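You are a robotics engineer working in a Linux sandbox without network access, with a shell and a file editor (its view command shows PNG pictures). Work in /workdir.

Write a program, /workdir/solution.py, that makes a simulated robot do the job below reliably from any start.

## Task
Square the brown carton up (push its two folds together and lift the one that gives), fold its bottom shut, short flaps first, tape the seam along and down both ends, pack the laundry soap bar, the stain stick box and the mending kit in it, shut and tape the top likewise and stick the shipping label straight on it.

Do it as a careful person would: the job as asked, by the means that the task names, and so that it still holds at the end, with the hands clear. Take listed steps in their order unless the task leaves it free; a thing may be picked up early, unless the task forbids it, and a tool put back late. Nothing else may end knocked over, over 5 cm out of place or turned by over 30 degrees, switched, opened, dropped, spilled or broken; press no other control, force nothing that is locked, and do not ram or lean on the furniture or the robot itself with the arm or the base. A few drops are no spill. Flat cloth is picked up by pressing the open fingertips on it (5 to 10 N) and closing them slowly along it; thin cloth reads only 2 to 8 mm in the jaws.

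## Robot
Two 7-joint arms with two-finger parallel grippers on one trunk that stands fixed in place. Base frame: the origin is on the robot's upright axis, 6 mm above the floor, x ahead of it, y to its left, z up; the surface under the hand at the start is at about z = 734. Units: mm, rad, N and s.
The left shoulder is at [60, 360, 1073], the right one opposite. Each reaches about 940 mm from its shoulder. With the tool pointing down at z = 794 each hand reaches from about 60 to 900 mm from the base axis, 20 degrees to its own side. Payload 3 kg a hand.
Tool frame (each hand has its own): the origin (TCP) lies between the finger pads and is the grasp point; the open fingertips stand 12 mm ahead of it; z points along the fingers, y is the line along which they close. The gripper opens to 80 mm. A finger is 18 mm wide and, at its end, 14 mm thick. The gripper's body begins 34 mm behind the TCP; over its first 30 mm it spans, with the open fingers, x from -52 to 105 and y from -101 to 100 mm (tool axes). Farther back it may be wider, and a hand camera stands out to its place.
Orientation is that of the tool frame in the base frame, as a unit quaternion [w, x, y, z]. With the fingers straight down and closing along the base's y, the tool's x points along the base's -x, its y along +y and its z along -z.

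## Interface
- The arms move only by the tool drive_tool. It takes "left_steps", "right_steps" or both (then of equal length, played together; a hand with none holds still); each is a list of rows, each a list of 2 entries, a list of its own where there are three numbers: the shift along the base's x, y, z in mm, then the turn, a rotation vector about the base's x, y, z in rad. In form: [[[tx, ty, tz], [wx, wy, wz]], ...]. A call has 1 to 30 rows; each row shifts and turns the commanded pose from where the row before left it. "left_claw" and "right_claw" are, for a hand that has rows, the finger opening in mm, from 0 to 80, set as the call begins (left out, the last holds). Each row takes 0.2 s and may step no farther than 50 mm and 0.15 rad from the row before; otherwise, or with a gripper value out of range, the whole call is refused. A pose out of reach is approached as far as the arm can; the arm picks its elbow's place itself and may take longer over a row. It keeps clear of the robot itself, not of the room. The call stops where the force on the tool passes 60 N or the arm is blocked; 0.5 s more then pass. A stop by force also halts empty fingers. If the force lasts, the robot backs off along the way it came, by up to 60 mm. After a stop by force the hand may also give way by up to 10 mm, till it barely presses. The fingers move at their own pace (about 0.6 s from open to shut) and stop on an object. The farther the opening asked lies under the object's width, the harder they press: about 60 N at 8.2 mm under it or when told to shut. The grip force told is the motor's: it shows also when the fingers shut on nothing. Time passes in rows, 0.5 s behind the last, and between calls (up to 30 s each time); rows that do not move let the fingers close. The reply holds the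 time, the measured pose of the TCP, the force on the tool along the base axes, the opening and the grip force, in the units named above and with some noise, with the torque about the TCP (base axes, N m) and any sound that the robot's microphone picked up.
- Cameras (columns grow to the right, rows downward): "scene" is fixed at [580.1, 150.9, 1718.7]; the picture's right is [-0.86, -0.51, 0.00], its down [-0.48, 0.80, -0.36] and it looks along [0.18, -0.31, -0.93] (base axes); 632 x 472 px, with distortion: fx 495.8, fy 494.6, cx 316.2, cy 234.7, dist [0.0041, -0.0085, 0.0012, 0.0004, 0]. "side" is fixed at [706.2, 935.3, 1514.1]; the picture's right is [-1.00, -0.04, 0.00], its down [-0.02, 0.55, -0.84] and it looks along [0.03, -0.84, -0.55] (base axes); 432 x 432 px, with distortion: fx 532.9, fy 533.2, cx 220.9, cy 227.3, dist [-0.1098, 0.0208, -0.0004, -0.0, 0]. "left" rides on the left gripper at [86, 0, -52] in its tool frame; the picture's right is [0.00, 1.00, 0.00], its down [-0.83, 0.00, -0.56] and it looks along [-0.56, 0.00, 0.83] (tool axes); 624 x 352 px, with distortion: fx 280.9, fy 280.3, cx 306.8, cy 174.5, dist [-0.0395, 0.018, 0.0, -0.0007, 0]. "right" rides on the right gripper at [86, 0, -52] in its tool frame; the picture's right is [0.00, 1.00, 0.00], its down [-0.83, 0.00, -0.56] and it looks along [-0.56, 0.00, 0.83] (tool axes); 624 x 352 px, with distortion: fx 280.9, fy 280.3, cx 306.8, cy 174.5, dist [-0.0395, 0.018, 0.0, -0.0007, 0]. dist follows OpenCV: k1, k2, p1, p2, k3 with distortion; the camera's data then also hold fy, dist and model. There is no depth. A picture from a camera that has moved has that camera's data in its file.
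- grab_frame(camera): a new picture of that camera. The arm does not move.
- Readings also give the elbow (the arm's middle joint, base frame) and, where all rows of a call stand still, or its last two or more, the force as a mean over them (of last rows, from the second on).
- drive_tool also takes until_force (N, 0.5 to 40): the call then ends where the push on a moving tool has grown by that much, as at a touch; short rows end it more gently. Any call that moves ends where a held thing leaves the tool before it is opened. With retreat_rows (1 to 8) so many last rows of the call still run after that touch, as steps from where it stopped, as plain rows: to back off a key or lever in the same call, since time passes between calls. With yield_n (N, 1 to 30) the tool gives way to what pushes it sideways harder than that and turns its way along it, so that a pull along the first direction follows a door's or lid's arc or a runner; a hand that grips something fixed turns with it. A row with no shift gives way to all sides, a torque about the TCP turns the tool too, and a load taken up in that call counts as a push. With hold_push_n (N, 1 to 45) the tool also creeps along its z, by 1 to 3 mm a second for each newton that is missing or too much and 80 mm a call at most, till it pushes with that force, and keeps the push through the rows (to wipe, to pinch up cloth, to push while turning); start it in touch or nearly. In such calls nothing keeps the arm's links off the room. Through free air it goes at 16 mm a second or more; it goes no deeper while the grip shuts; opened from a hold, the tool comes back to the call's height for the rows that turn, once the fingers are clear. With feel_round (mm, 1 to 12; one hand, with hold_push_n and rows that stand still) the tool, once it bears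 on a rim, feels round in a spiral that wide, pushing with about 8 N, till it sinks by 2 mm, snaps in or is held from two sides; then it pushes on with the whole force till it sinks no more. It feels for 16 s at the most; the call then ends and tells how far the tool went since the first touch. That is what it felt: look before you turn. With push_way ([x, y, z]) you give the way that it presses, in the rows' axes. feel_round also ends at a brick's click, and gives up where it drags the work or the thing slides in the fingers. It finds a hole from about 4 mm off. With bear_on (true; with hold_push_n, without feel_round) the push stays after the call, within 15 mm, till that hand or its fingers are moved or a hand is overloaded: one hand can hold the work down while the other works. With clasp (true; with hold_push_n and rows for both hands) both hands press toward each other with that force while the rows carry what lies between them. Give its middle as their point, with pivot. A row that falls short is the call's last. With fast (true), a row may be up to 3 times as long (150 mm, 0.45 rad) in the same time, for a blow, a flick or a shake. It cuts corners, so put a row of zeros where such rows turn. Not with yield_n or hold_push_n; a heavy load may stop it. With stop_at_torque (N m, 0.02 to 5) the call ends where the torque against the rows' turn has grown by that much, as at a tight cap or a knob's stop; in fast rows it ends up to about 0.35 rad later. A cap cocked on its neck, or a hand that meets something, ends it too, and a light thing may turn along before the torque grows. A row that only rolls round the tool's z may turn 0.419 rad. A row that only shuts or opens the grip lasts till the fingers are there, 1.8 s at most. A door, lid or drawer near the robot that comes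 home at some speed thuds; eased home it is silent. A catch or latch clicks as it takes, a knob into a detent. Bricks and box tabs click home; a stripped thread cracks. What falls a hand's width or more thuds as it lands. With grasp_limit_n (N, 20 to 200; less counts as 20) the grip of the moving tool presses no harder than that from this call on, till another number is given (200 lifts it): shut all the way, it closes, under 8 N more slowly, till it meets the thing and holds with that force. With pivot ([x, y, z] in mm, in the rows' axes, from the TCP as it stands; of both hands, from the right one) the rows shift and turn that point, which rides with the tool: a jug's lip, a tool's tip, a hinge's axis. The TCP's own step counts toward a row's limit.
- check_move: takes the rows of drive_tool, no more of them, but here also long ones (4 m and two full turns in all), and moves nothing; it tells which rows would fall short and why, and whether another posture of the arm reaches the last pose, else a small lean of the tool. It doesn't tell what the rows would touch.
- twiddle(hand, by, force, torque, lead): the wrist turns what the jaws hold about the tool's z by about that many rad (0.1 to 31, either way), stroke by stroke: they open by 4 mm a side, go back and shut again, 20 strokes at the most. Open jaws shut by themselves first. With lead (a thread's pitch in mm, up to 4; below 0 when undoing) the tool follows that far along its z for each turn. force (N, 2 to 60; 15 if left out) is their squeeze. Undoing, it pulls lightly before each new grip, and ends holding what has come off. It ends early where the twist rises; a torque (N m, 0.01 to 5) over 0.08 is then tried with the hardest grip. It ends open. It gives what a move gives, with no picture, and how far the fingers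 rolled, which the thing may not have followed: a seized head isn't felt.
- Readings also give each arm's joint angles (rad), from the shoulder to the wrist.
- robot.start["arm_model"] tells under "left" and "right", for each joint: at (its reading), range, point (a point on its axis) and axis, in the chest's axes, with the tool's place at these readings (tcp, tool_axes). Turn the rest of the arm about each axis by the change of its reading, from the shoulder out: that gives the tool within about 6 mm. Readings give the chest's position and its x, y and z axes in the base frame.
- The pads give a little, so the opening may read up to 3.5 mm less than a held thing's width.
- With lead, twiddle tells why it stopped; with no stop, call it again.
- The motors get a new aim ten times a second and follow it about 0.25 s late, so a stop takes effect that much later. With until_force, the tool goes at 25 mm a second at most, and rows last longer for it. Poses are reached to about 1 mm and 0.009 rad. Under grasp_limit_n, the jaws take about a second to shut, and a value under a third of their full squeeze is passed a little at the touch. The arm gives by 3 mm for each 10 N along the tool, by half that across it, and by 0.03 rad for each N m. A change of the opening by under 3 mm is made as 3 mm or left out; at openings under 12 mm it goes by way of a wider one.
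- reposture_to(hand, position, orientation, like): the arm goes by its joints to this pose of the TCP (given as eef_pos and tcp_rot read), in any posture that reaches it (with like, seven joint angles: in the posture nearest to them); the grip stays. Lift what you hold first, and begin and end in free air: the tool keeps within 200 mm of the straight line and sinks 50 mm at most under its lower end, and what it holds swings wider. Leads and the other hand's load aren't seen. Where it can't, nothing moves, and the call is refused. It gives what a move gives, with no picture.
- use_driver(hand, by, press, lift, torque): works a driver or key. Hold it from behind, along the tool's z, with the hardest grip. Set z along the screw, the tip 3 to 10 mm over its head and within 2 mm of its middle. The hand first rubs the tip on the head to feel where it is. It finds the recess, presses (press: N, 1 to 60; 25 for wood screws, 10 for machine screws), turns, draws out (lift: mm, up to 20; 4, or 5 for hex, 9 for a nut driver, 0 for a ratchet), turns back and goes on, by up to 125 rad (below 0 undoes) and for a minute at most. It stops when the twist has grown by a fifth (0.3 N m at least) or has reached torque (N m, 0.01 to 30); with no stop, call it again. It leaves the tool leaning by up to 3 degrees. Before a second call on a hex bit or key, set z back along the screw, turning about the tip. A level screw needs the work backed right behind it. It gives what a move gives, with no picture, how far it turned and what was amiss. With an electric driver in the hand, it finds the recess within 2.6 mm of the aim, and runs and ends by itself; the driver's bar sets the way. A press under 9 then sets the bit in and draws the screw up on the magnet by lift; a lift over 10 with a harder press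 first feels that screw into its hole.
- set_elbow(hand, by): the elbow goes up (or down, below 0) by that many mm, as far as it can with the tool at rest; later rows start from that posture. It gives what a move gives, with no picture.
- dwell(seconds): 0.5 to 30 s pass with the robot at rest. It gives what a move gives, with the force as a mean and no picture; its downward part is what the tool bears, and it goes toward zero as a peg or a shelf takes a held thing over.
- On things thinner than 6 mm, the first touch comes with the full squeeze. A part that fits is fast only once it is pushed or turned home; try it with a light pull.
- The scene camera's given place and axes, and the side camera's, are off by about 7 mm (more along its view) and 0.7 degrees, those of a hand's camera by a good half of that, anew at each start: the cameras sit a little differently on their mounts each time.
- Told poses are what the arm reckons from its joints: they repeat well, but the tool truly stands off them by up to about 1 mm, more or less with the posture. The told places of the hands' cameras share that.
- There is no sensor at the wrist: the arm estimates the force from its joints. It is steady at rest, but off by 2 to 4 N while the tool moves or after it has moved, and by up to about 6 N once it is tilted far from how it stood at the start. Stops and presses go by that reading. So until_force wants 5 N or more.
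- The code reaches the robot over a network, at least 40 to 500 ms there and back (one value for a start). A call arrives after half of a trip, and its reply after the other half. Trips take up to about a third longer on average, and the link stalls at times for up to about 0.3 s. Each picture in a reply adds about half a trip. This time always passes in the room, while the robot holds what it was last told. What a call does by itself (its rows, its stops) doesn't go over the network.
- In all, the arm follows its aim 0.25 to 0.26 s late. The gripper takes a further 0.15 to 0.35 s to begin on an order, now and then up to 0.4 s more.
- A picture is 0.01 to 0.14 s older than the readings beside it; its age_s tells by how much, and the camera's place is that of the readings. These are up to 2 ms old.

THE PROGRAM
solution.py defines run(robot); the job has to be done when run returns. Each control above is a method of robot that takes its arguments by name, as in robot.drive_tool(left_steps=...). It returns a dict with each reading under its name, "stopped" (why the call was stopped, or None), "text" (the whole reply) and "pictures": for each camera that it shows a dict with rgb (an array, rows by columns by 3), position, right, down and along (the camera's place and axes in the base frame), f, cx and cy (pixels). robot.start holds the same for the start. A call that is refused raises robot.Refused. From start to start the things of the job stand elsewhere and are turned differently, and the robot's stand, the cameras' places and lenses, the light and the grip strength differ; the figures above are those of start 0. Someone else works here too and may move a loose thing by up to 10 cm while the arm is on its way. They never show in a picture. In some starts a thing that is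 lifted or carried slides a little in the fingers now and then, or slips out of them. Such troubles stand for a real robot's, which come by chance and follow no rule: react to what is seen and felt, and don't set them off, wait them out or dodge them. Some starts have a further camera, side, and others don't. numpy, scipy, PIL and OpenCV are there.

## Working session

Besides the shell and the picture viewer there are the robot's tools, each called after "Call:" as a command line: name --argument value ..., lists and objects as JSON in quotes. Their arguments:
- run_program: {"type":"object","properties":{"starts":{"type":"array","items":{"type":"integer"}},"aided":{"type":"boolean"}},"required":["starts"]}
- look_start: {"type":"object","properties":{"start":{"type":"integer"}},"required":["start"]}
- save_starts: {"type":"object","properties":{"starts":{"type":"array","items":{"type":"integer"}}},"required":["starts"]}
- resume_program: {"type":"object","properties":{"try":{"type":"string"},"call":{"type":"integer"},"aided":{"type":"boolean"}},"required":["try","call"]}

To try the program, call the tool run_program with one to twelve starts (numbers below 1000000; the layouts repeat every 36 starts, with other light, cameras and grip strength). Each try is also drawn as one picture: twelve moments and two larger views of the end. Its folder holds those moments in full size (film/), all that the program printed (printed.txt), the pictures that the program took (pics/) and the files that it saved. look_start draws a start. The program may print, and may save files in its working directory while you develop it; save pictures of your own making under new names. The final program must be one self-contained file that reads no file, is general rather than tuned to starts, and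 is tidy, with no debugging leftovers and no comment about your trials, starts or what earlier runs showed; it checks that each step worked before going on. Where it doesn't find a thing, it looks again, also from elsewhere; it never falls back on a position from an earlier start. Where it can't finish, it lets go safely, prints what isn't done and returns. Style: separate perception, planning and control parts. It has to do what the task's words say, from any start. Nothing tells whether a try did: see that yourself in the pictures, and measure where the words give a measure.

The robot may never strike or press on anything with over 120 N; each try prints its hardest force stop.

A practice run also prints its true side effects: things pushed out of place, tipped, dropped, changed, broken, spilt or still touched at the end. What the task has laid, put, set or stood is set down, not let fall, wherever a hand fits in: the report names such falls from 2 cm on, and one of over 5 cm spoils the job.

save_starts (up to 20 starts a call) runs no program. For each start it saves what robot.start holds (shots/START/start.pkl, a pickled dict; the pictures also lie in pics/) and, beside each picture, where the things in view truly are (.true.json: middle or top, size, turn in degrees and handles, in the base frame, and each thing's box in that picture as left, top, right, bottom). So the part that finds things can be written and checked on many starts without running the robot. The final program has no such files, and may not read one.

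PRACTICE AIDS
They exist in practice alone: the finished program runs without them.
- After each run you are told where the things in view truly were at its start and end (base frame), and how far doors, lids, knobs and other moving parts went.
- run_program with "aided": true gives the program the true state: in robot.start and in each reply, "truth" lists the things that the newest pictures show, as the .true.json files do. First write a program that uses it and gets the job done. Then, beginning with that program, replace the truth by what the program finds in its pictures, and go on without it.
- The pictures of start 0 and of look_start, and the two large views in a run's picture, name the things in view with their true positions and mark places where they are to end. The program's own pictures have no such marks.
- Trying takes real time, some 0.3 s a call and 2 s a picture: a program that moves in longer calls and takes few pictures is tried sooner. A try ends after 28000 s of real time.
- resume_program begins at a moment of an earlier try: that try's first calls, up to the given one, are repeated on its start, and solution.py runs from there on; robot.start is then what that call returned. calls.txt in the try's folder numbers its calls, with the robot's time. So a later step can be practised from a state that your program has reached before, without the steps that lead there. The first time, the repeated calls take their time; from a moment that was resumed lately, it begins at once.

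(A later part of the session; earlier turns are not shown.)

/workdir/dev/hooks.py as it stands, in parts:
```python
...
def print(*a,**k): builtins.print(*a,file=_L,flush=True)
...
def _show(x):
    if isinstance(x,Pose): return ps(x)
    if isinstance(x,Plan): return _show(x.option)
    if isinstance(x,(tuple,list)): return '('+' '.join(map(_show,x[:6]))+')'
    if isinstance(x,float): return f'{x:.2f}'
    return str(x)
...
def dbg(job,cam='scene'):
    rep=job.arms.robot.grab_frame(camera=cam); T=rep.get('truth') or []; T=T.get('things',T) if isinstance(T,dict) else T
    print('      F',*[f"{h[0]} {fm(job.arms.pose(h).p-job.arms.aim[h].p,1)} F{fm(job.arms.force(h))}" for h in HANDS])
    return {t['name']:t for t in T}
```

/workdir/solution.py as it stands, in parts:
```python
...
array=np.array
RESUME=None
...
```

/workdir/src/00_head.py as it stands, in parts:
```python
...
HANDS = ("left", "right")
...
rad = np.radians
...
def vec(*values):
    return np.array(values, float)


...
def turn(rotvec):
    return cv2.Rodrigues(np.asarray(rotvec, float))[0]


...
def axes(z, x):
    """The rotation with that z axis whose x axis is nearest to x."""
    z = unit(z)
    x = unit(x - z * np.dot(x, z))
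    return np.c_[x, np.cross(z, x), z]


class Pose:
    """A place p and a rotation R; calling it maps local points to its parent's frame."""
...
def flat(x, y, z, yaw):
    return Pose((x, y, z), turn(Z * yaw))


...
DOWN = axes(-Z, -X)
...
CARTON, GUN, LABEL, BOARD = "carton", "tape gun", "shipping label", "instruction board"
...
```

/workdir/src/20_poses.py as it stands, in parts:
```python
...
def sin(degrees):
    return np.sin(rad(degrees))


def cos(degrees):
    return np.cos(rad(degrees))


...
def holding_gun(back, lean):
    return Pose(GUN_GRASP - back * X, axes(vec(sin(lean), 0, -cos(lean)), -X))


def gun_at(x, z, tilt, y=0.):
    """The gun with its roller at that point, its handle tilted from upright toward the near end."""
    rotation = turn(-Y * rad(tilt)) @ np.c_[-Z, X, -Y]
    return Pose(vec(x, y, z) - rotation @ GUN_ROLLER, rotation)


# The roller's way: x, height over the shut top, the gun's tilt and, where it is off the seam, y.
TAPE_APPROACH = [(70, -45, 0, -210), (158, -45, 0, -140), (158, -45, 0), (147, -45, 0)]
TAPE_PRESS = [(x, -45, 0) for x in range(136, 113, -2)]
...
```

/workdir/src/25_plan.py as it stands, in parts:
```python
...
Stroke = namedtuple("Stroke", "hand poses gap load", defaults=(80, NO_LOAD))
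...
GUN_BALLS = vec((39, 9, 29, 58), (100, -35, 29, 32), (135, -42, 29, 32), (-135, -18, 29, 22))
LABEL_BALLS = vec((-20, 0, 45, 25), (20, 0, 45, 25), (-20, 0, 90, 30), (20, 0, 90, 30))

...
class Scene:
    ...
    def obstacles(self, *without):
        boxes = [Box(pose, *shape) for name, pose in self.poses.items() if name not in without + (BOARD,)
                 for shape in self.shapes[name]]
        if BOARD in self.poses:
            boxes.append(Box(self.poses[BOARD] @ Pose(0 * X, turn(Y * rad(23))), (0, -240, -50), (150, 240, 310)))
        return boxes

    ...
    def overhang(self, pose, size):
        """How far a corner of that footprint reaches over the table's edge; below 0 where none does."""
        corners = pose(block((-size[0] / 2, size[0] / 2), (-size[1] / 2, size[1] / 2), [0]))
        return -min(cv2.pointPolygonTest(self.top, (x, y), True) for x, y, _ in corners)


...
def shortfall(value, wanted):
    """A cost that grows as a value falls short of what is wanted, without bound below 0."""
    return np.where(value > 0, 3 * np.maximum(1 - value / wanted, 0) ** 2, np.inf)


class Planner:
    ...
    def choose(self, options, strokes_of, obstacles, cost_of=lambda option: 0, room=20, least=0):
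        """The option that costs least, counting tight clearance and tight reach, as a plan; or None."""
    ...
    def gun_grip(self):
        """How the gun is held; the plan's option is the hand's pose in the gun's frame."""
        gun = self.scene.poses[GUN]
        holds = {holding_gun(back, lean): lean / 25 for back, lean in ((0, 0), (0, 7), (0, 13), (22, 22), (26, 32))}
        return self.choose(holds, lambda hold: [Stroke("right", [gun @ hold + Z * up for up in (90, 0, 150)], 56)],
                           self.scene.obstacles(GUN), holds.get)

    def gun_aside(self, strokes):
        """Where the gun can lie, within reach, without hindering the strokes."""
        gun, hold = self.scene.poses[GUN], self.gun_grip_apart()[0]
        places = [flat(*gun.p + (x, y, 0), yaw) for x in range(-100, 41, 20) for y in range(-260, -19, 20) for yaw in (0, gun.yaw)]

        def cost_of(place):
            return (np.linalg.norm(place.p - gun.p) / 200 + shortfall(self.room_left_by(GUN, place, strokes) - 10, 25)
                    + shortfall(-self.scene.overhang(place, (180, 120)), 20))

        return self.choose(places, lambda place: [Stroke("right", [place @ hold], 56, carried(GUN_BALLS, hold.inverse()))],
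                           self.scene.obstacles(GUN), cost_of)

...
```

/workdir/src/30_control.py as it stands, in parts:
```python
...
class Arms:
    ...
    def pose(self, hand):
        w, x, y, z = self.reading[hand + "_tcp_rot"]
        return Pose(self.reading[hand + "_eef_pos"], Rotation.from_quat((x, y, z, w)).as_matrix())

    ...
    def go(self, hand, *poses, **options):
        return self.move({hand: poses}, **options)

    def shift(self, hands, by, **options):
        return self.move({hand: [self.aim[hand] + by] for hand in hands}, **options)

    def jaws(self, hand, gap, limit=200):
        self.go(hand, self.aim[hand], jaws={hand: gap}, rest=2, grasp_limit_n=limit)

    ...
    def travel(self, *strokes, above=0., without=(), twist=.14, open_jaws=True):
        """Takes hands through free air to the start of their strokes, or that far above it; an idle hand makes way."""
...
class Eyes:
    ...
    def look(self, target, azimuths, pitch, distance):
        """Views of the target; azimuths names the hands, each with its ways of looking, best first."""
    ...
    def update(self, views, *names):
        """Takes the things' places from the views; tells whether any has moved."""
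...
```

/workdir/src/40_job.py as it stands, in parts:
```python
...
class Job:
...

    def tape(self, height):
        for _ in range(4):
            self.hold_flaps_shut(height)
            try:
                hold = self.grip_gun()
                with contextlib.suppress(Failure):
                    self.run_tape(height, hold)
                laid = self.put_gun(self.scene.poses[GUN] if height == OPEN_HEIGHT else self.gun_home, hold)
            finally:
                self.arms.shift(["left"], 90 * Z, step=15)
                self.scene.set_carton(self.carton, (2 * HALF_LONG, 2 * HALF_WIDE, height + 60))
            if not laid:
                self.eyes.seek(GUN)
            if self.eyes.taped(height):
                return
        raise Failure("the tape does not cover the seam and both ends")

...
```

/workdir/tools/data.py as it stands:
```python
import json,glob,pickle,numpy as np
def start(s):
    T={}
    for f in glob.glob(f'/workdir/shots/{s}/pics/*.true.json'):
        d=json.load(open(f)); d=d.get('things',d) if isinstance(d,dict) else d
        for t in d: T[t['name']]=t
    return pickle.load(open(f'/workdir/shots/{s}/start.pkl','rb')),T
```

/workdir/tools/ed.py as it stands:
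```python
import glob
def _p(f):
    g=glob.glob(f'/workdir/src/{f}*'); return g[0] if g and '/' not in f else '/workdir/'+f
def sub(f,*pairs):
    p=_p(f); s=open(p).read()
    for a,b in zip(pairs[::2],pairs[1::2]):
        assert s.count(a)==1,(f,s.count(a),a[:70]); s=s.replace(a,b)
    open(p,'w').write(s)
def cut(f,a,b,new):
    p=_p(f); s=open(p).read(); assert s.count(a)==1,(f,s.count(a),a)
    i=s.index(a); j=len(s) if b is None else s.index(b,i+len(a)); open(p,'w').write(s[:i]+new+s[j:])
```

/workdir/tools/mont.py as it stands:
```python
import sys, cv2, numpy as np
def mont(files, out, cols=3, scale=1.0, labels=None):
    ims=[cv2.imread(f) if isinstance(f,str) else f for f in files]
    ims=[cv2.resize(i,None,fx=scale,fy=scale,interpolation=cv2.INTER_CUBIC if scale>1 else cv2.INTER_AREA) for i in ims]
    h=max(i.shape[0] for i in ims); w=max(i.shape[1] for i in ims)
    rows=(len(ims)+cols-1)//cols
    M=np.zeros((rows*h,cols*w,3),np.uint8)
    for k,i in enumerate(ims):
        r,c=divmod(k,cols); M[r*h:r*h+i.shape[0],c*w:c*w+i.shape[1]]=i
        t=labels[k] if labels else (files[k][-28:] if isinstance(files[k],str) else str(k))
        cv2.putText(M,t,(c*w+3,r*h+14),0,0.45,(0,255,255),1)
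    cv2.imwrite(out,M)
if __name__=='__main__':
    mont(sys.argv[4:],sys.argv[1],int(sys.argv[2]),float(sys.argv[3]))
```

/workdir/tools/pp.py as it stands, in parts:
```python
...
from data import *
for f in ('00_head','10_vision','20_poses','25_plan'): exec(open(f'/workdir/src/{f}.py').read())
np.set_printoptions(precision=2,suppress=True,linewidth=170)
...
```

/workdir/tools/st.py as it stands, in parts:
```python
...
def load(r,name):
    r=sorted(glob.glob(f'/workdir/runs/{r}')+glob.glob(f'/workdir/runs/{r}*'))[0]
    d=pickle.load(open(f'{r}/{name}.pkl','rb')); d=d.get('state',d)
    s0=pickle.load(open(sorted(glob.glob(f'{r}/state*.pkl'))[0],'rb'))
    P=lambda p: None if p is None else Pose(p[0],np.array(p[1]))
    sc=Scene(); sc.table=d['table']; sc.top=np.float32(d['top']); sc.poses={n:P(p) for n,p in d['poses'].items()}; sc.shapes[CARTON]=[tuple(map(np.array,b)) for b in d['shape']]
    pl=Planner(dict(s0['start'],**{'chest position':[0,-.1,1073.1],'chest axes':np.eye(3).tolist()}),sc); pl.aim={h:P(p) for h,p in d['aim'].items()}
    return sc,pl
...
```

```bash
cd /workdir && cat build; sed -n 1,200p dev/hooks.py | cut -c1-220; (./py tools/pp.py > /tmp/pp.txt 2>&1 &) ; nproc
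```

```text
#!/usr/bin/env python3
"""build [final] [last=N] [from=RUNPREFIX:STEP] [extra=file]"""
import sys,glob,pickle
a=dict(x.split('=') if '=' in x else (x,1) for x in sys.argv[1:])
s=''.join(open(f).read() for f in sorted(glob.glob('/workdir/src/*.py')))
if 'final' not in a:
    R=None
    if 'from' in a:
        r,k=a['from'].split(':'); d=glob.glob(f'/workdir/runs/{r}')+glob.glob(f'/workdir/runs/{r}*'); R=pickle.load(open(f'{d[0]}/state{k}.pkl','rb')); print('resume',d[0].split('/')[-1],'call',R['call'])
    s+=f"\n\narray=np.array\nRESUME={R!r}\nLAST={a.get('last',99)}\nWHY=0\nTRACE={open('/workdir/dev/trace.txt').read().split()!r}\n"
    s+=f"WATCH={a.get('watch')!r}\n"
    if 'extra' in a: s+=open(a['extra']).read()
    s+=open('/workdir/dev/hooks.py').read()
compile(s,'solution.py','exec'); open('/workdir/solution.py','w').write(s)


# ======== DEV ONLY ========
import re, builtins, pickle, sys, time, traceback, base64, zlib
np.set_printoptions(legacy="1.25",precision=2, suppress=True, linewidth=170)
_L=open('log.txt','w')
def print(*a,**k): builtins.print(*a,file=_L,flush=True)
def fm(v,n=0): return ','.join(f'{x:.{n}f}' for x in v)
def ps(p): return 'None' if p is None else f'{p.p[0]:.1f},{p.p[1]:.1f},{np.degrees(p.yaw):.1f}'
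def _where():
    f=sys._getframe(2); names=[]
    while f and f.f_code.co_name!='run':
        if f.f_code.co_name not in ('move','go','shift','<lambda>','<listcomp>','call','wrapped'): names.append(f.f_code.co_name)
        f=f.f_back
    return '<'.join(names[:2])
def _truth(T):
    o=[]; a={}
    for t in T:
        n=t['name']
        if 'now' in t and n.startswith('brown'): a[''.join(w[0] for w in n.split()[2:4])]=t['now']
        elif not n.startswith('brown carton '): o.append(f"{n.split()[:2][-1][:5]}:{fm(t['centre'])}/{t['yaw']:.0f}"+(f"/t{t['tilt']:.0f}" if t.get('tilt',0)>2 else ''))
    return ' '.join(o)+' '+' '.join(f'{k}={a[k]:.0f}' for k in sorted(a,key=lambda k:k[1:]+k[0]) if abs(a[k])>1.5)
class Spy:
    def __init__(s,robot,n): s.r=robot; s.n=n; s.start=robot.start; s.Refused=robot.Refused; s.job=None; s.t=0
    def __getattr__(s,name):
        def call(**k):
            w=_where()
            try: rep=getattr(s.r,name)(**k)
            except s.Refused as e: s.n+=1; print(f'[{s.n}] {w} {name} REFUSED',str(e)[:200]); raise
            s.n+=1
            if name=='grab_frame':
                p=rep['pictures'][k['camera']]; T=rep.get('truth') or []; T=T.get('things',T) if isinstance(T,dict) else T
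                cv2.imwrite(f'v{s.n:03d}.png',p['rgb'][:,:,::-1]); h=k['camera']
                pickle.dump(dict({a:b for a,b in p.items() if a!='rgb'},truth=T,hand=h,where=w,gap=s.job.arms.gap(h) if h in HANDS else 0,state=_state(s.job)),open(f'v{s.n:03d}.pkl','wb'))
                print(f'[{s.n}] {w} PIC {h}',_truth(T)); return rep
            hs=[h for h in HANDS if h+'_steps' in k or k.get('hand')==h] or HANDS; s.t=rep['time']
            extra=[l for l in rep['text'].split('\n') if l and not l.startswith(('left_','right_','time','chest','stops so','hardest')) and 'joints allow' not in l]
            print(f"[{s.n}] {rep['time']:.0f}s {w}",name[:6] if name!='drive_tool' else '',*[f"|{h[0]} {fm(rep[h+'_eef_pos'])} F{fm(rep[h+'_force'])} g{rep[h+'_finger_gap']:.1f}"+(f"/{rep[h+'_grasp_force']:.1f}" if rep[h
            if globals().get('WATCH') and re.search(WATCH,w):
                T=s.r.grab_frame(camera='scene').get('truth') or []; s.n+=1; print('      T',_truth(T.get('things',T) if isinstance(T,dict) else T))
            return rep
        return call
def _state(job):
    P=lambda p: None if p is None else (p.p.tolist(),p.R.tolist())
    sc=job.scene
    return dict(table=float(sc.table),top=None if sc.top is None else sc.top.tolist(),poses={n:P(p) for n,p in sc.poses.items()},shape=[[list(map(float,v)) for v in b] for b in sc.shapes[CARTON]],
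                mounts={h:m.tolist() for h,m in job.eyes.mounts.items()},chroma={h:np.mean(m,0).tolist() for h,m in job.eyes.chromas.items() if m},aim={h:P(p) for h,p in job.arms.aim.items()},home=P(job.gun_home),packer=
def _restore(job,d):
    P=lambda p: None if p is None else Pose(p[0],np.array(p[1]))
    sc=job.scene; sc.table=d['table']; sc.top=np.float32(d['top']); sc.poses={n:P(p) for n,p in d['poses'].items()}; sc.shapes[CARTON]=[tuple(map(np.array,b)) for b in d['shape']]
    for h in HANDS: job.eyes.mounts[h][:]=d['mounts'][h]; job.eyes.chromas[h]=[np.array(d['chroma'][h])]*3; job.arms.aim[h]=P(d['aim'][h])
    job.gun_home=P(d['home']); job.packer=d['packer']
def _show(x):
    if isinstance(x,Pose): return ps(x)
    if isinstance(x,Plan): return _show(x.option)
    if isinstance(x,(tuple,list)): return '('+' '.join(map(_show,x[:6]))+')'
    if isinstance(x,float): return f'{x:.2f}'
    return str(x)
def _trace(owner,name):
    f=owner[name] if isinstance(owner,dict) else getattr(owner,name)
    def wrapped(*a,**k):
        t=time.process_time(); r=f(*a,**k); t=time.process_time()-t
        print('    ',name,*[x for x in a if isinstance(x,str)],'->',_show(r),f'{t:.0f}s' if t>2 else ''); return r
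    owner.__setitem__(name,wrapped) if isinstance(owner,dict) else setattr(owner,name,wrapped)
for _n in TRACE:
    if _n in globals(): _trace(globals(),_n)
    else:
        for _c in (Planner,Job,Eyes):
            if hasattr(_c,_n): _trace(_c,_n)
def run(robot):
    spy=Spy(robot,RESUME['call'] if RESUME else 0)
    if RESUME: spy.start=dict(RESUME['start'],**robot.start)
    job=spy.job=Job(spy); steps=job.steps(); first=0; t0=time.time(); msg='ALL DONE'
    if RESUME: _restore(job,RESUME); first=RESUME['step']
    try:
        for k in range(first,min(len(steps),LAST+1)+1):
            pickle.dump(dict(_state(job),call=spy.n,step=k,start={'arm_model':spy.start['arm_model']}),open(f'state{k}.pkl','wb'))
            if k>=len(steps) or k>LAST: break
            print(f'=== STEP {k} {steps[k][0]} call {spy.n} real {time.time()-t0:.0f}s cpu {time.process_time():.0f}s'); steps[k][1]()
        if LAST>=len(steps)-1: job.withdraw()
    except Exception as e:
        msg=f'FAILED step {k} call {spy.n}: {type(e).__name__} {str(e)[:150]}'; print(msg); print(''.join(traceback.format_exc().splitlines(True)[-12:]))
        print('AIM',{h:(job.arms.aim[h].p,job.arms.joints(h)) for h in HANDS})
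    builtins.print(msg,f'sim {spy.t:.0f}s real {time.time()-t0:.0f}s')
_init=Failure.__init__
def _finit(self,*a): _init(self,*a); print('  !!',type(self).__name__,str(a[0])[:90] if a else '')
Failure.__init__=_finit
_cu=close_up
def close_up(name,pose,view,lifted):
    s,f=_cu(name,pose,view,lifted); d=pose.inverse()@s; print('     close_up',name[:5],'L' if lifted else '',fm(d.p),fm(np.degrees(rotvec(d.R))),f'{f:.2f}'); return s,f
_nic=seen_in_carton
def seen_in_carton(*a):
    g=_nic(*a); print('     seen_in_carton',a[0][:5],len(g),(g[:,0].min(),g[:,0].max()) if len(g) else ''); return g
def dbg(job,cam='scene'):
    rep=job.arms.robot.grab_frame(camera=cam); T=rep.get('truth') or []; T=T.get('things',T) if isinstance(T,dict) else T
    print('      F',*[f"{h[0]} {fm(job.arms.pose(h).p-job.arms.aim[h].p,1)} F{fm(job.arms.force(h))}" for h in HANDS])
    return {t['name']:t for t in T}
2
```

```bash
cd /workdir && cat > dev/g1.py <<'E'
RESUME['call']=132
def _x(job):
    arms,eyes,sc=job.arms,job.eyes,job.scene
    arms.aim.update({h:arms.pose(h) for h in HANDS})
    T=dbg(job); g=T.get('blue tape gun'); print(g)
    c=vec(*g['centre']) if g else vec(860,-350,780)
    for az,pitch in ((0,80),(0,55),(50,55),(-50,55),(90,60)):
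        eyes.look(c,{'right':(az,)},pitch,330)
    print(dbg(job,'right').get('blue tape gun'))
Job.steps=lambda s:[('x',lambda:_x(s))]*6
E
./build from=063_start0:5 last=5 extra=dev/g1.py
```

```text
resume 063_start0 call 120
```

Call:
resume_program --try "063_start0" --call 132 --aided true

```text
start 0: the program ran to its end; ended at 388 s after 13 calls; force stops 0; side effects: none; picture: runs/064_start0/film.png
truly, at the start (base frame, mm): brown carton middle [716.0, -137.0, 735.0], turned -95.0 degrees; laundry soap bar middle [659.0, 50.0, 751.0], turned -174.0 degrees; brown carton inside top [671.0, -133.0, 822.0], turned -95.0 degrees; stain stick box middle [668.0, 144.0, 752.0], turned 12.0 degrees; mending kit middle [778.0, 85.0, 748.0], turned -120.0 degrees; shipping label middle [893.0, 109.0, 809.0], turned -104.0 degrees; brown carton back bottom flap middle [607.0, -297.0, 745.0], turned to 0.0 degrees (shut 90.0, open 0.0); brown carton front bottom flap middle [622.0, -128.0, 735.0], turned to 0.0 degrees (shut 90.0, open 0.0); brown carton left bottom flap middle [629.0, -94.0, 742.0], turned to 0.0 degrees (shut 90.0, open 0.0); brown carton back wall middle [700.0, -306.0, 745.0], turned to 178.0 degrees (shut 90.0, open 0.0); brown carton left wall middle [719.0, -102.0, 742.0], turned to 2.0 degrees (shut 90.0, open 0.0); brown carton back top flap middle [794.0, -314.0, 745.0], turned to 0.0 degrees (shut 90.0, open 0.0); brown carton front top flap middle [809.0, -145.0, 735.0], turned to 0.0 degrees (shut 90.0, open 0.0)
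truly, at the end (base frame, mm): brown carton middle [671.0, -223.0, 870.0], turned -10.0 degrees; laundry soap bar middle [659.0, 50.0, 751.0], turned -174.0 degrees; brown carton inside top [686.0, -137.0, 915.0], turned -10.0 degrees; stain stick box middle [668.0, 144.0, 752.0], turned 12.0 degrees; mending kit middle [778.0, 85.0, 748.0], turned -120.0 degrees; shipping label middle [893.0, 109.0, 809.0], turned -104.0 degrees
truly, parts that move: brown carton back bottom flap turns from 90 (shut) to 0 (open) degrees: 0 at the start, -0.3 to 90.3 on the way, 53.4 at the end; brown carton front bottom flap turns from 90 (shut) to 0 (open) degrees: 0 at the start, 0 to 90.3 on the way, 53.4 at the end; brown carton left bottom flap turns from 90 (shut) to 0 (open) degrees: 0 at the start, 0 to 152.1 on the way, 91.2 at the end; brown carton back wall turns from 90 (shut) to 0 (open) degrees: 178 at the start, 45 to 178 on the way, 92 at the end; brown carton left wall turns from 90 (shut) to 0 (open) degrees: 2 at the start, 2 to 135 on the way, 88 at the end; brown carton back top flap turns from 90 (shut) to 0 (open) degrees: 0 at the start, -0.5 to 0.7 on the way, 0 at the end; brown carton front top flap turns from 90 (shut) to 0 (open) degrees: 0 at the start, -0.2 to 1.7 on the way, 1.2 at the end; brown carton left top flap turns from 90 (shut) to 0 (open) degrees: 0 at the start, 0 to 0 on the way, -0 at the end
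ALL DONE sim 388s real 15s
```

```bash
cd /workdir && grep "name\|None" runs/064_start0/log.txt | cut -c1-600; ./py tools/mont.py /tmp/m.png 2 1 runs/064_start0/v*.png; ls runs/064_start0/v*png
```

```text
{'name': 'blue tape gun', 'centre': [880.0, -362.0, 783.0], 'size': [307.0, 125.0, 58.0], 'yaw': -89.0, 'tilt': 90, 'foot_top_z': [670.0, 896.0], 'handles': [[878.0, -268.0, 766.0]]}
{'name': 'blue tape gun', 'centre': [880.0, -362.0, 783.0], 'size': [307.0, 125.0, 58.0], 'yaw': -89.0, 'tilt': 90, 'foot_top_z': [670.0, 896.0], 'handles': [[878.0, -268.0, 766.0]]}
runs/064_start0/v133.png
runs/064_start0/v136.png
runs/064_start0/v139.png
runs/064_start0/v142.png
runs/064_start0/v143.png
```

View /tmp/m.png

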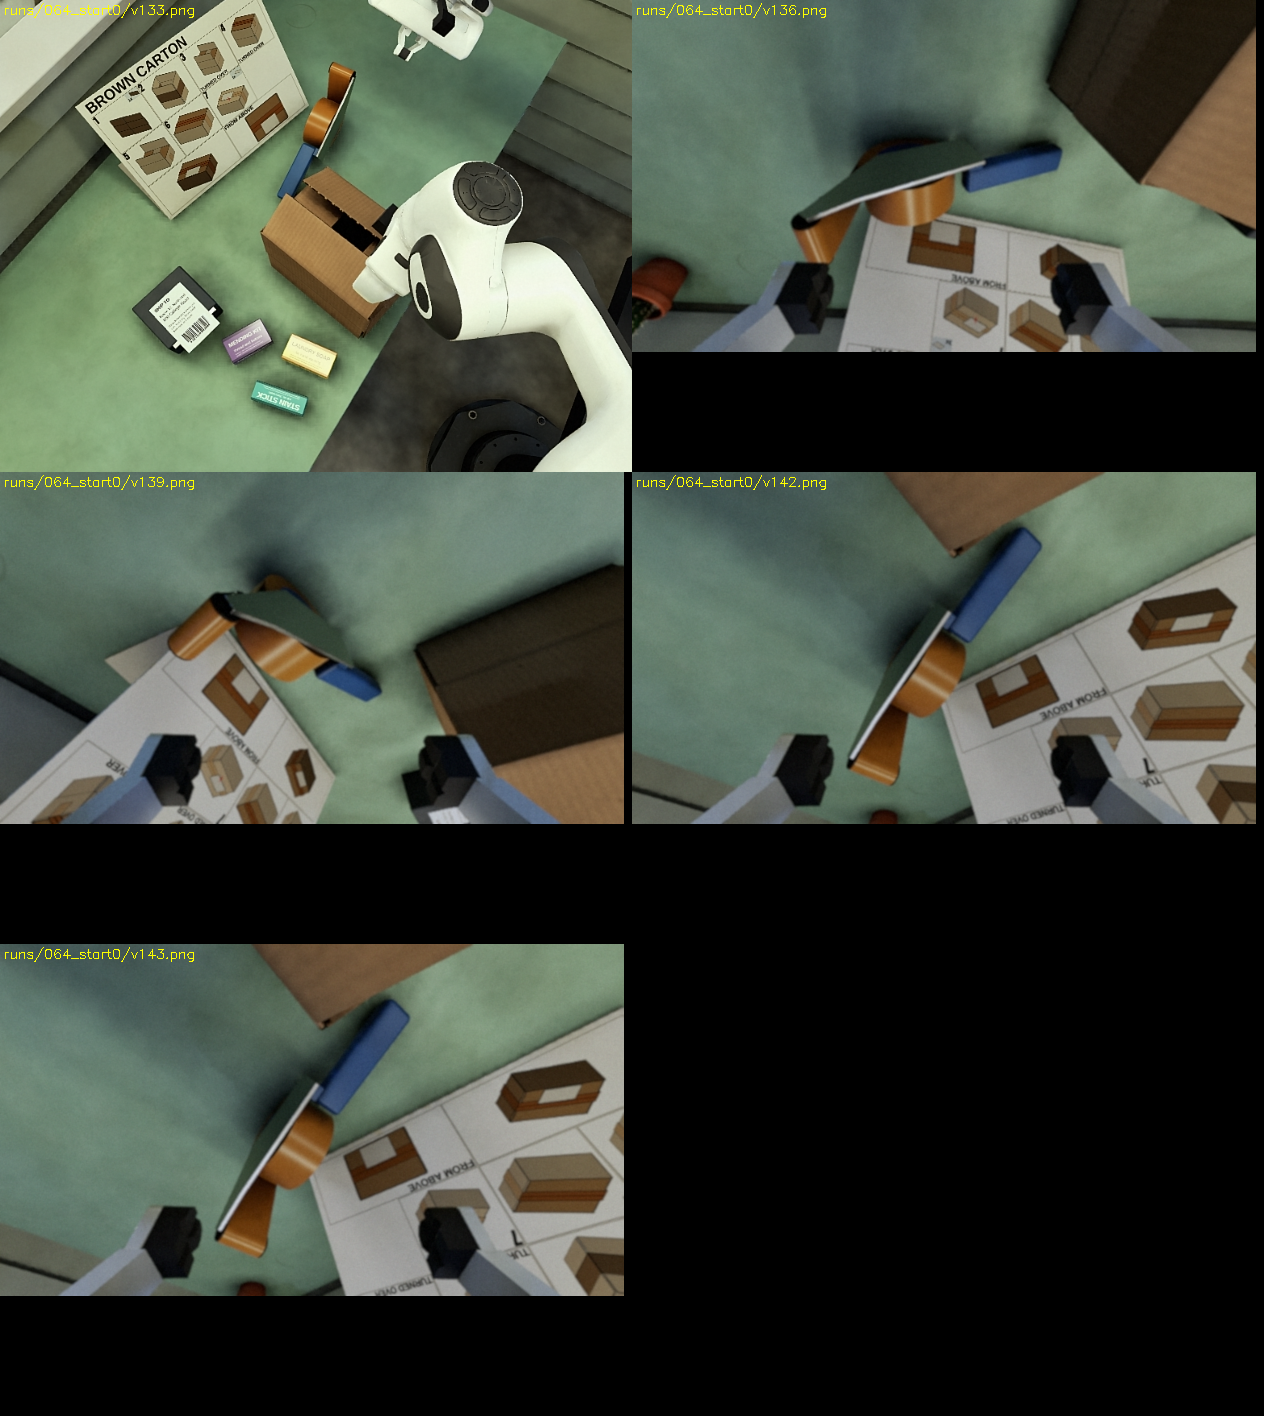

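```bash
cd /workdir && cat /tmp/pp.txt | grep -c . ; grep '!!\|NONE' /tmp/pp.txt; ./py - <<'E'
import glob,json
n=0;odd=[]
for d in glob.glob('/workdir/shots/*'):
    n+=1
    for f in glob.glob(d+'/pics/*scene*.true.json'):
        T=json.load(open(f)); T=T.get('things',T) if isinstance(T,dict) else T
        odd+=[(d,t['name'],t.get('tilt')) for t in T if t.get('tilt',0)>5 and 'carton' not in t['name']]
print(n,odd[:5], sorted(int(d.split('/')[-1]) for d in glob.glob('/workdir/shots/*'))[36:])
E
cat > dev/g2.py <<'E'
def _x(job):
    arms,eyes,sc=job.arms,job.eyes,job.scene
    def tr(): 
        g=dbg(job).get('blue tape gun') or dbg(job,'right').get('blue tape gun'); print('GUN',g and (g['centre'],g['yaw'],g.get('tilt')), arms.reading['right_moment']); return g
    G=sc.poses[GUN]
    for z in (29,42):
        grip=G@Pose((-135,-18,z),DOWN)
        arms.travel(Stroke('right',[grip],56),above=70)
        arms.go('right',grip,step=15); arms.jaws('right',0,limit=20)
        arc=lambda a: G@Pose((153-288*cos(a),-18,z+288*sin(a)),DOWN)
        for a in (20,45,70):
            arms.go('right',*[arc(b) for b in range(a-20,a+1,5)],step=15,rest=2); tr()
        arms.go('right',arc(90)+10*Z,step=15,rest=2); tr()
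        if z==29: break
    p=arms.aim['right']
    arms.go('right',Pose(p.p,G.R@turn(Y*rad(35))@DOWN),twist=.08,rest=2); tr()
Job.steps=lambda s:[('x',lambda:_x(s))]*6
E
./build from=063_start11:5 last=5 extra=dev/g2.py
```

```text
36
23 sq [-40. -50.] (0, 100) dr up T [.08 20] 714,-81,-10 t g 0 f P R t sDRAG[.97 1] lDRAG mDRAG T NONE !! 'NoneType' object has no attri 18s
36 [] []
resume 063_start11 call 111
```

Call:
resume_program --try "063_start11" --call 111 --aided true

```text
start 11: the program ran to its end; ended at 333 s after 13 calls; force stops 0; side effects: pc gun is still touched; picture: runs/065_start11/film.png
truly, at the start (base frame, mm): brown carton middle [604.0, -43.0, 746.0], turned -86.0 degrees; laundry soap bar middle [576.0, 127.0, 761.0], turned -13.0 degrees; brown carton inside top [559.0, -46.0, 833.0], turned -86.0 degrees; stain stick box middle [504.0, 231.0, 762.0], turned 4.0 degrees; mending kit middle [605.0, 246.0, 758.0], turned 79.0 degrees; shipping label middle [716.0, 220.0, 819.0], turned -86.0 degrees; brown carton back bottom flap middle [522.0, -219.0, 756.0], turned to 0.0 degrees (shut 90.0, open 0.0); brown carton back wall middle [616.0, -213.0, 756.0], turned to 178.0 degrees (shut 90.0, open 0.0); brown carton front bottom flap middle [510.0, -50.0, 746.0], turned to 0.0 degrees (shut 90.0, open 0.0); brown carton right bottom flap middle [528.0, -254.0, 749.0], turned to -0.0 degrees (shut 90.0, open 0.0); brown carton left bottom flap middle [512.0, -14.0, 753.0], turned to 0.0 degrees (shut 90.0, open 0.0); label feeder middle [742.0, 222.0, 782.0], turned -86.0 degrees; brown carton right wall middle [618.0, -248.0, 749.0], turned to 2.0 degrees (shut 90.0, open 0.0); brown carton left wall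 middle [601.0, -8.0, 753.0], turned to 2.0 degrees (shut 90.0, open 0.0); brown carton back top flap middle [709.0, -206.0, 756.0], turned to 0.0 degrees (shut 90.0, open 0.0); brown carton right top flap middle [708.0, -241.0, 749.0], turned to -0.0 degrees (shut 90.0, open 0.0)
truly, at the end (base frame, mm): brown carton middle [680.0, -222.0, 881.0], turned -10.0 degrees; laundry soap bar middle [576.0, 127.0, 761.0], turned -13.0 degrees; brown carton inside top [696.0, -137.0, 925.0], turned -10.0 degrees; stain stick box middle [504.0, 231.0, 762.0], turned 4.0 degrees; mending kit middle [605.0, 246.0, 758.0], turned 79.0 degrees; shipping label middle [716.0, 220.0, 819.0], turned -86.0 degrees; blue tape gun middle [819.0, -436.0, 926.0], turned 14.0 degrees; brown carton front bottom flap middle [687.0, -188.0, 957.0], turned to 53.4 degrees (shut 90.0, open 0.0); brown carton right bottom flap middle [770.0, -152.0, 927.0], turned to 90.9 degrees (shut 90.0, open 0.0); brown carton right wall middle [813.0, -158.0, 881.0], turned to 91.8 degrees (shut 90.0, open 0.0); brown carton front top flap middle [680.0, -222.0, 787.0], turned to 0.3 degrees (shut 90.0, open 0.0); brown carton back bottom flap middle [700.0, -85.0, 957.0], turned to 53.4 degrees (shut 90.0, open 0.0); brown carton right top flap middle [813.0, -158.0, 791.0], turned to 0.0 degrees (shut 90.0, open 0.0); brown carton left bottom flap middle [616.0, -121.0, 927.0], turned to 90.8 degrees (shut 90.0, open 0.0)
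truly, parts that move: brown carton back bottom flap turns from 90 (shut) to 0 (open) degrees: 0 at the start, 0 to 90.3 on the way, 53.4 at the end; brown carton back wall turns from 90 (shut) to 0 (open) degrees: 178 at the start, 45 to 178 on the way, 88.2 at the end; brown carton front bottom flap turns from 90 (shut) to 0 (open) degrees: 0 at the start, 0 to 90.3 on the way, 53.4 at the end; brown carton right bottom flap turns from 90 (shut) to 0 (open) degrees: -0 at the start, -0 to 151.8 on the way, 90.9 at the end; brown carton left bottom flap turns from 90 (shut) to 0 (open) degrees: 0 at the start, 0 to 151.6 on the way, 90.8 at the end; brown carton right wall turns from 90 (shut) to 0 (open) degrees: 2 at the start, 2 to 135 on the way, 91.8 at the end; brown carton left wall turns from 90 (shut) to 0 (open) degrees: 2 at the start, 2 to 135 on the way, 91.8 at the end; brown carton back top flap turns from 90 (shut) to 0 (open) degrees: 0 at the start, -0.2 to 1.2 on the way, 1.2 at the end
FAILED step 5 call 124: FellShort a hand fell short of its goal sim 333s real 20s
```

```bash
cd /workdir && grep "GUN\|FAIL\|!!" $(./last)/log.txt | cut -c1-200; cut -c1-150 /tmp/pp.txt | grep 'T \['
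```

```text
GUN ([666.0, -474.0, 823.0], 14.0, 21) [-0.1, -0.07, -0.25]
GUN ([696.0, -467.0, 872.0], 14.0, 48) [-0.2, -0.02, -0.2]
GUN ([747.0, -455.0, 904.0], 14.0, 73) [-0.11, 0.08, -0.39]
GUN ([840.0, -431.0, 931.0], 14.0, 74) [-0.08, -0.25, 0.07]
  !! FellShort a hand fell short of its goal
FAILED step 5 call 124: FellShort a hand fell short of its goal
 3 sq [-40. -10.] (-12, 130) dr up T [.15 17] 696,-124,-10 t g 32 f P R t s l[.11 10] mDRAG T [.12 132] t L 0 s r 14s
 4 sq [-20. -40.] (0, 100) dr up T [.22 43] 590,-313,0 t g 0 f P R t s l mDRAG T t L 15 s r 14s
10 sq [-40. -20.] (0, 100) dr up T [.24 20] 647,-189,0 t g 0 f P R t sDRAG lDRAG m T t L 0 s r 15s
13 sq [0. 0.] (0, 100) up T [.23 35] 632,-239,0 t g 0 f P R t s l mDRAG T t L 0 s r 15s
14 sq [-120.    0.] (0, 100) dr up T [.22 32] 593,-310,0 t g 0 f P R t s l mDRAG T t L 0 s r 14s
17 sq [-120.  -40.] (0, 130) dr up T [.24 35] 622,-274,0 t g 0 f P R t s l mDRAG T t L 0 s r 15s
18 sq [0. 0.] (0, 130) up T [.23 57] 617,-273,0 t g 0 f P R t s l mDRAG T t L 0 s r 14s
23 sq [-40. -50.] (0, 100) dr up T [.08 20] 714,-81,-10 t g 0 f P R t sDRAG[.97 1] lDRAG mDRAG T NONE !! 'NoneType' object has no attri 18s
28 sq [-40. -40.] (0, 100) dr up T [.23 26] 643,-199,0 t g 0 f P R t l sDRAG mDRAG T t L 15 s r 15s
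29 sq [-40. -30.] (0, 100) dr up T [.24 55] 616,-278,0 t g 0 f P R t s l mDRAG T t L 0 s r 15s
```

```bash
cd /workdir && for f in runs/05[5-9]*/log.txt runs/060*/log.txt; do grep -B1 "snap<run_tape" $f | grep -o "g2[0-9.]*/[0-9.]*\|tape:[^ ]*" | tr '\n' ' ' | sed "s|^|$f |"; echo; done | grep tape; ./py - <<'E'
import pickle,glob,numpy as np
for f in sorted(glob.glob('/workdir/runs/060*/v*.pkl')+glob.glob('/workdir/runs/05[5-9]*/v*.pkl')):
    d=pickle.load(open(f,'rb'))
    if 'run_tape' in d['where']:
        g=[t for t in d['truth'] if 'gun' in t['name']]
        if g:
            p,R=d['state']['aim']['right']; R=np.array(R); g=g[0]
            print(f[14:],g.get('tilt'),((np.array(g['centre'])-p)@R).round(1),((np.array(g['handles'][0])-p)@R).round(1))
E
```

```text
runs/055_start0/log.txt g22.0/60.2 tape:799,-357,1121/-158/t90 g22.0/59.7 tape:804,-354,1122/125/t90 g22.0/60.2 tape:811,-352,1122/37/t90 
runs/055_start1/log.txt g22.1/57.8 tape:806,-317,1140/49/t90 g22.1/58.5 tape:799,-201,1055/-113/t90 
runs/055_start2/log.txt g22.0/62.0 tape:752,-452,1124/-58/t90 
runs/055_start3/log.txt g22.0/37.5 tape:819,-355,1119/-156/t90 
runs/058_start2/log.txt g22.0/61.6 tape:761,-448,1038/-21/t90 
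runs/060_start3/log.txt g22.0/38.1 tape:820,-351,1118/6/t90 
runs/060_start4/log.txt g22.0/53.0 tape:743,-515,1135/76/t90 g22.0/53.3 tape:783,-480,1050/46/t90 
runs/060_start5/log.txt g22.0/53.3 tape:776,-408,1135/-116/t90 g22.0/53.3 tape:778,-403,1048/125/t90 
runs/060_start6/log.txt g21.8/43.2 tape:801,-293,1131/-19/t90 g21.8/43.5 tape:804,-323,1045/-19/t90 
runs/060_start7/log.txt g22.1/24.0 tape:767,-400,1125/102/t109 g22.1/24.1 tape:766,-400,1126/101/t109 g22.1/24.3 tape:769,-414,1122/82/t90 
runs/060_start8/log.txt g22.0/62.9 tape:748,-469,1128/-3/t90 
055_start0/v157.pkl 90 [-43.4  17.3   1.4] [50.6  0.8  2.6]
055_start0/v208.pkl 90 [-42.4  17.2   1.2] [51.6  0.1  0.4]
055_start0/v261.pkl 90 [-42.4  17.5   2.3] [51.6 -0.6  1.8]
055_start1/v144.pkl 90 [-39.9  18.5   1.7] [54.1  1.1  2.1]
055_start1/v397.pkl 90 [-41.4  18.5   2.2] [51.6  1.5  2.2]
055_start2/v173.pkl 90 [-39.1  17.4   0.6] [53.9 -0.9  0.9]
055_start3/v140.pkl 90 [-59.7  17.2  24.7] [ 27.6   0.9 -10.2]
058_start2/v460.pkl 90 [-41.6  17.4   1.6] [51.4 -0.9  2.1]
060_start3/v129.pkl 90 [-60.8  17.6  24.7] [ 26.3   0.3 -10.5]
060_start4/v138.pkl 90 [-42.3  17.    2.2] [51.7 -0.   2.3]
060_start4/v566.pkl 90 [-43.8  17.4   1.9] [49.2 -0.6  1.2]
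060_start5/v113.pkl 90 [-39.4  18.5   1.6] [54.6  1.4  2.4]
060_start5/v432.pkl 90 [-42.9  17.   -0. ] [51.1 -0.4 -0.9]
060_start6/v153.pkl 90 [-40.8  18.7   1.2] [53.2  1.4  1.2]
060_start6/v630.pkl 90 [-43.3  18.5  -0.1] [50.7  0.3 -0.4]
060_start7/v134.pkl 109 [-38.8  17.2  15.5] [ 49.2   0.6 -15.8]
060_start7/v183.pkl 109 [-37.8  16.8  15.9] [ 51.2  -0.7 -15.2]
060_start7/v234.pkl 90 [-41.8  17.2   1.6] [52.2 -0.3  1.1]
060_start8/v141.pkl 90 [-41.6  17.4   0.6] [51.4  0.1  0.7]
```

```bash
cd /workdir
./py - <<'E'
from ed import *
sub('25_plan','holds = {holding_gun(back, lean): lean / 25 for back, lean in ((0, 0), (0, 7), (0, 13), (22, 22), (26, 32))}','holds = {holding_gun(0, 18): 0, holding_gun(26, 31): 1.2, holding_gun(0, 0): 1.5}')
E
./py tools/pp.py 2>&1 | cut -c1-150 | sed 's/ sq.* up / /'
```

```text
 0 T [.21 19] 694,-153,-10 t g 18 f P R t l sDRAG mDRAG T [.23 54] t L 30 s r 13s
 1 T [.18 17] 685,-114,-10 t g 18 f P R t l s mDRAG T [.23 28] t L 30 s l 15s
 2 T [.14 20] 563,-300,10 t g 0 f P R t s l mDRAG T [.16 64] t L 15 s l 12s
 3 T [.15 17] 696,-124,-10 t g 31 f P R t s l[.11 10] mDRAG T [.13 132] t L 0 s r 12s
 4 T [.07 12] 590,-253,10 t g 18 f P R t s l mDRAG T [.17 42] t L 15 s r 13s
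 5 T [.16 30] 692,-208,-10 t g 18 f P R t s l mDRAG T [.21 39] t L 0 s r 14s
 6 T [.20 22] 685,-55,-10 t g 18 f P R t l[.16 28] sDRAG mDRAG T [.19 18] t L 15 s r 16s
 7 [.73 4] T [.14 11] 557,-307,10 t g 18 f P R t s l m T [.18 28] t L 0 s l 9s
 8 T [.15 17] 679,-173,-10 t g 18 f P R t s l mDRAG T [.21 55] t L 15 s l 14s
 9 T [.15 10] 680,-177,-10 t g 18 f P R t sDRAG[1.01 1] l mDRAG T [.18 65] t L 15 s r 24s
10 T [.10 22] 677,-219,-10 t g 18 f P R t sDRAG lDRAG m T t L 0 s r 14s
11 [.74 5] T [.22 27] 697,-135,-10 t g 18 f P R t s l mDRAG T t L 15 s l 12s
12 T [.14 22] 571,-292,10 t g 18 f P R t s[.62 8] l mDRAG T [.21 68] t L 30 s r 12s
13 T [.15 12] 662,-119,0 t g 18 f P R t s l mDRAG T [.22 61] t L 0 s r 14s
14 T [.07 21] 593,-220,10 t g 18 f P R t s l mDRAG T [.19 30] t L 0 s r 14s
15 T [.19 19] 700,-187,-10 t g 18 f P R t s l[.80 8] mDRAG T [.23 85] t L 15 s r 11s
16 T [.21 21] 698,-168,-10 t g 18 f P R t l sDRAG mDRAG T [.22 93] t L 0 s l 12s
17 T [.12 11] 682,-214,-10 t g 18 f P R t s l mDRAG T [.18 64] t L 0 s r 15s
18 T [.09 23] 677,-243,-10 t g 18 f P R t s l mDRAG T t L 0 s r 14s
19 T [.19 23] 707,-191,-10 t g 18 f P R t l sDRAG mDRAG T t L 15 s r 14s
20 T [.15 26] 556,-315,10 t g 18 f P R t s[.78 5] l mDRAG T [.18 70] t L 15 s l 13s
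21 T [.15 38] 545,-220,20 t g 18 f P R t s[.88 7] l mDRAG T t L 0 s l 14s
22 T [.17 29] 696,-207,-10 t g 18 f P R t s[.82 4] l mDRAG T [.22 76] t L 0 s l 16s
23 T NONE !! 'NoneType' object has no attri 4s
24 T [.05 36] 593,-325,0 t g 18 f P R t s l mDRAG T [.19 41] t L 0 s r 12s
25 T [.20 18] 651,-59,0 t g 18 f P L t s[.41 9] l m T [.23 58] t L 0 s l 16s
26 T 658,-38,0 t g 18 f P L t s l mDRAG T [.24 81] t L 15 s l 13s
27 T [.16 13] 693,-203,-10 t g 18 f P R t l sDRAG mDRAG T [.21 104] t L 0 s r 14s
28 T [.09 36] 673,-229,-10 t g 18 f P R t l sDRAG mDRAG T t L 15 s r 16s
29 T [.10 21] 676,-218,-10 t g 18 f P R t s l mDRAG T t L 0 s r 15s
30 T [.22 38] 698,-161,-10 t g 18 f P R t s[.13 27] lDRAG[.46 4] mDRAG T [.24 84] t L 0 s r 18s
31 T [.17 26] 552,-324,10 t g 18 f P R t s l[.73 7] mDRAG T [.14 21] t L 0 s r 11s
32 T [.22 30] 698,-136,-10 t g 18 f P R t l[.21 33] sDRAG mDRAG T [.23 24] t L 0 s r 15s
33 T [.11 19] 654,-146,0 t g 18 f P R t s l mDRAG T [.19 19] t L 0 s r 11s
34 [.57 7] T [.22 28] 706,-182,-10 t g 18 f P R t s[.62 8] l mDRAG T t L 0 s r 13s
35 T [.20 20] 705,-200,-10 t g 18 f P R t s l mDRAG T t L 0 s r 14s
```

```bash
cd /workdir && grep -n "def pressing" -A6 src/20_poses.py; grep -n "def tip" -A5 src/20_poses.py; grep -n "def viewing" -A5 src/20_poses.py; grep -n "^def sin\|^def cos" src/*.py; ./py - <<'E'
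from ed import *
sub('25_plan','holds = {holding_gun(0, 18): 0, holding_gun(26, 31): 1.2, holding_gun(0, 0): 1.5}','holds = {holding_gun(back, lean): lean / 25 for back, lean in ((0, 0), (0, 7), (0, 13), (22, 22), (26, 32))}')
sub('20_poses','TAPE_APPROACH = [(70, -45, 0, -210), (158, -45, 0, -140), (158, -45, 0), (147, -45, 0)]',
'''# The approach lays the gun's side plate against the long wall, which undoes any sag of the gun in the fingers.
TAPE_APPROACH = [(80, -45, 0, -210), (80, -45, 0, -119), (158, -45, 0, -135), (158, -45, 0), (147, -45, 0)]''',
'''def gun_at(x, z, tilt, y=0.):''','''def swinging_gun(angle, facing, lean, side=1):
    """The fingers on the handle's end, raised by that angle about the gun's head; side is -1 with the plate up."""
    return Pose((155 - 293 * cos(angle), -18 * side, 293 * sin(angle)), axes(vec(sin(lean), 0, -cos(lean)), facing * X))


def gun_flip(gun, place, facing, lean):
    """The ways by which a gun lying plate up is raised till it hangs, and laid at the place on its other side."""
    raising_way = [flat(*gun.p[:2], place.p[2], gun.yaw) @ swinging_gun(angle, facing, lean, -1) for angle in np.linspace(6, 66, 7)]
    laying_way = [place @ swinging_gun(angle, -facing, min(.6 * angle, 42)) for angle in np.linspace(90, 6.2, 9)]
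    return raising_way + [raising_way[-1] + 85 * Z], [laying_way[0] + 60 * Z] + laying_way


def gun_at(x, z, tilt, y=0.):''')
sub('25_plan','''    def gun_aside(self, strokes):''','''    def gun_flipping(self):
        """How and where a gun that lies plate up is turned over."""
        gun = self.scene.poses[GUN]
        places = [flat(x, y, self.scene.table, rad(yaw)) for x in range(540, 721, 45) for y in range(-640, -399, 40) for yaw in (-40, 0, 40)]

        def strokes_of(option):
            ways = gun_flip(gun, *option)
            return [Stroke(None, option[:1], load=GUN_BALLS), Stroke("right", ways[0][::2] + ways[1][::3], 56)]

        def cost_of(option):
            return abs(option[0].yaw) + abs(option[2]) / 30 + shortfall(-self.scene.overhang(option[0], (310, 130)), 40)

        return self.choose(itertools.product(places, (1, -1), (0, 25, -25)), strokes_of, self.scene.obstacles(GUN), cost_of, room=50)

    def gun_aside(self, strokes):''',
'''LABEL_BALLS =''','''HANGING_GUN_BALLS = vec((0, 0, 160, 100), (0, 0, 230, 100))
LABEL_BALLS =''')
sub('40_job','''    def tape(self, height):''','''    def flip_gun(self, plan):
        """Lifts the gun by its handle's end, so lightly that it swings down, and lays it on its other side."""
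        arms, (raising_way, laying_way) = self.arms, gun_flip(self.scene.poses[GUN], *plan.option)
        arms.travel(plan.strokes[1], above=70)
        if not arms.go("right", raising_way[0], step=5, until_force=10):
            arms.jaws("right", 0, limit=20)
            with contextlib.suppress(Slipped):
                arms.go("right", *raising_way, step=18)
                arms.travel(Stroke("right", laying_way, 22, HANGING_GUN_BALLS), without=[GUN], twist=.09, open_jaws=False)
                arms.go("right", *laying_way, step=12, twist=.06)
            arms.jaws("right", 56)
            self.scene.poses[GUN] = plan.option[0]
        arms.shift(["right"], 70 * Z, step=20)

    def tape(self, height):''')
E
cat > dev/g2.py <<'E'
def _x(job):
    arms,eyes,sc=job.arms,job.eyes,job.scene
    def tr(): 
        g=dbg(job).get('blue tape gun') or dbg(job,'right').get('blue tape gun'); print('GUN',g and (g['centre'],g['yaw'],g.get('tilt'))); return g
    G=sc.poses[GUN]
    sc.poses[GUN]=G@Pose((0,-36,58),turn(X*np.pi))
    p=job.planner.gun_flipping(); print('PLAN',_show(p)); job.flip_gun(p); g=tr()
    for az,pitch in ((0,70),(50,60),(-50,60)):
        eyes.look(vec(*g['centre']),{'right':(az,az/2)},pitch,350)
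Job.steps=lambda s:[('x',lambda:_x(s))]*6
E
./build from=063_start11:5 last=5 extra=dev/g2.py
```

```text
181:def pressing(point, yaw, slant=0 * X):
182-    return tip(point, slant - Z, -vec(cos(yaw), sin(yaw), 0))
183-
184-
185-# Both hands' first looks: x, half the distance between the hands, their turn inward and their tilt.
186-SURVEY = [(400, 270, 0, 0), (520, 240, 45, 12), (640, 210, 85, 0)]
187-# Looks for a missing thing: the shift from where it is expected, azimuth, pitch and distance.
15:def tip(point, z, x):
16-    """The tool's pose with the middle between its fingertips at that point."""
17-    return Pose(point - FINGERTIP * unit(z), axes(z, x))
18-
19-
20-def at_left_fold(x, y, z, lean):
192:def viewing(target, azimuth, pitch, distance):
193-    along = vec(cos(azimuth) * cos(pitch), sin(azimuth) * cos(pitch), -sin(pitch))
194-    return Pose(target - distance * along, axes(along, vec(-sin(azimuth), cos(azimuth), 0))) @ CAMERA.inverse()
src/20_poses.py:7:def sin(degrees):
src/20_poses.py:11:def cos(degrees):
resume 063_start11 call 111
```

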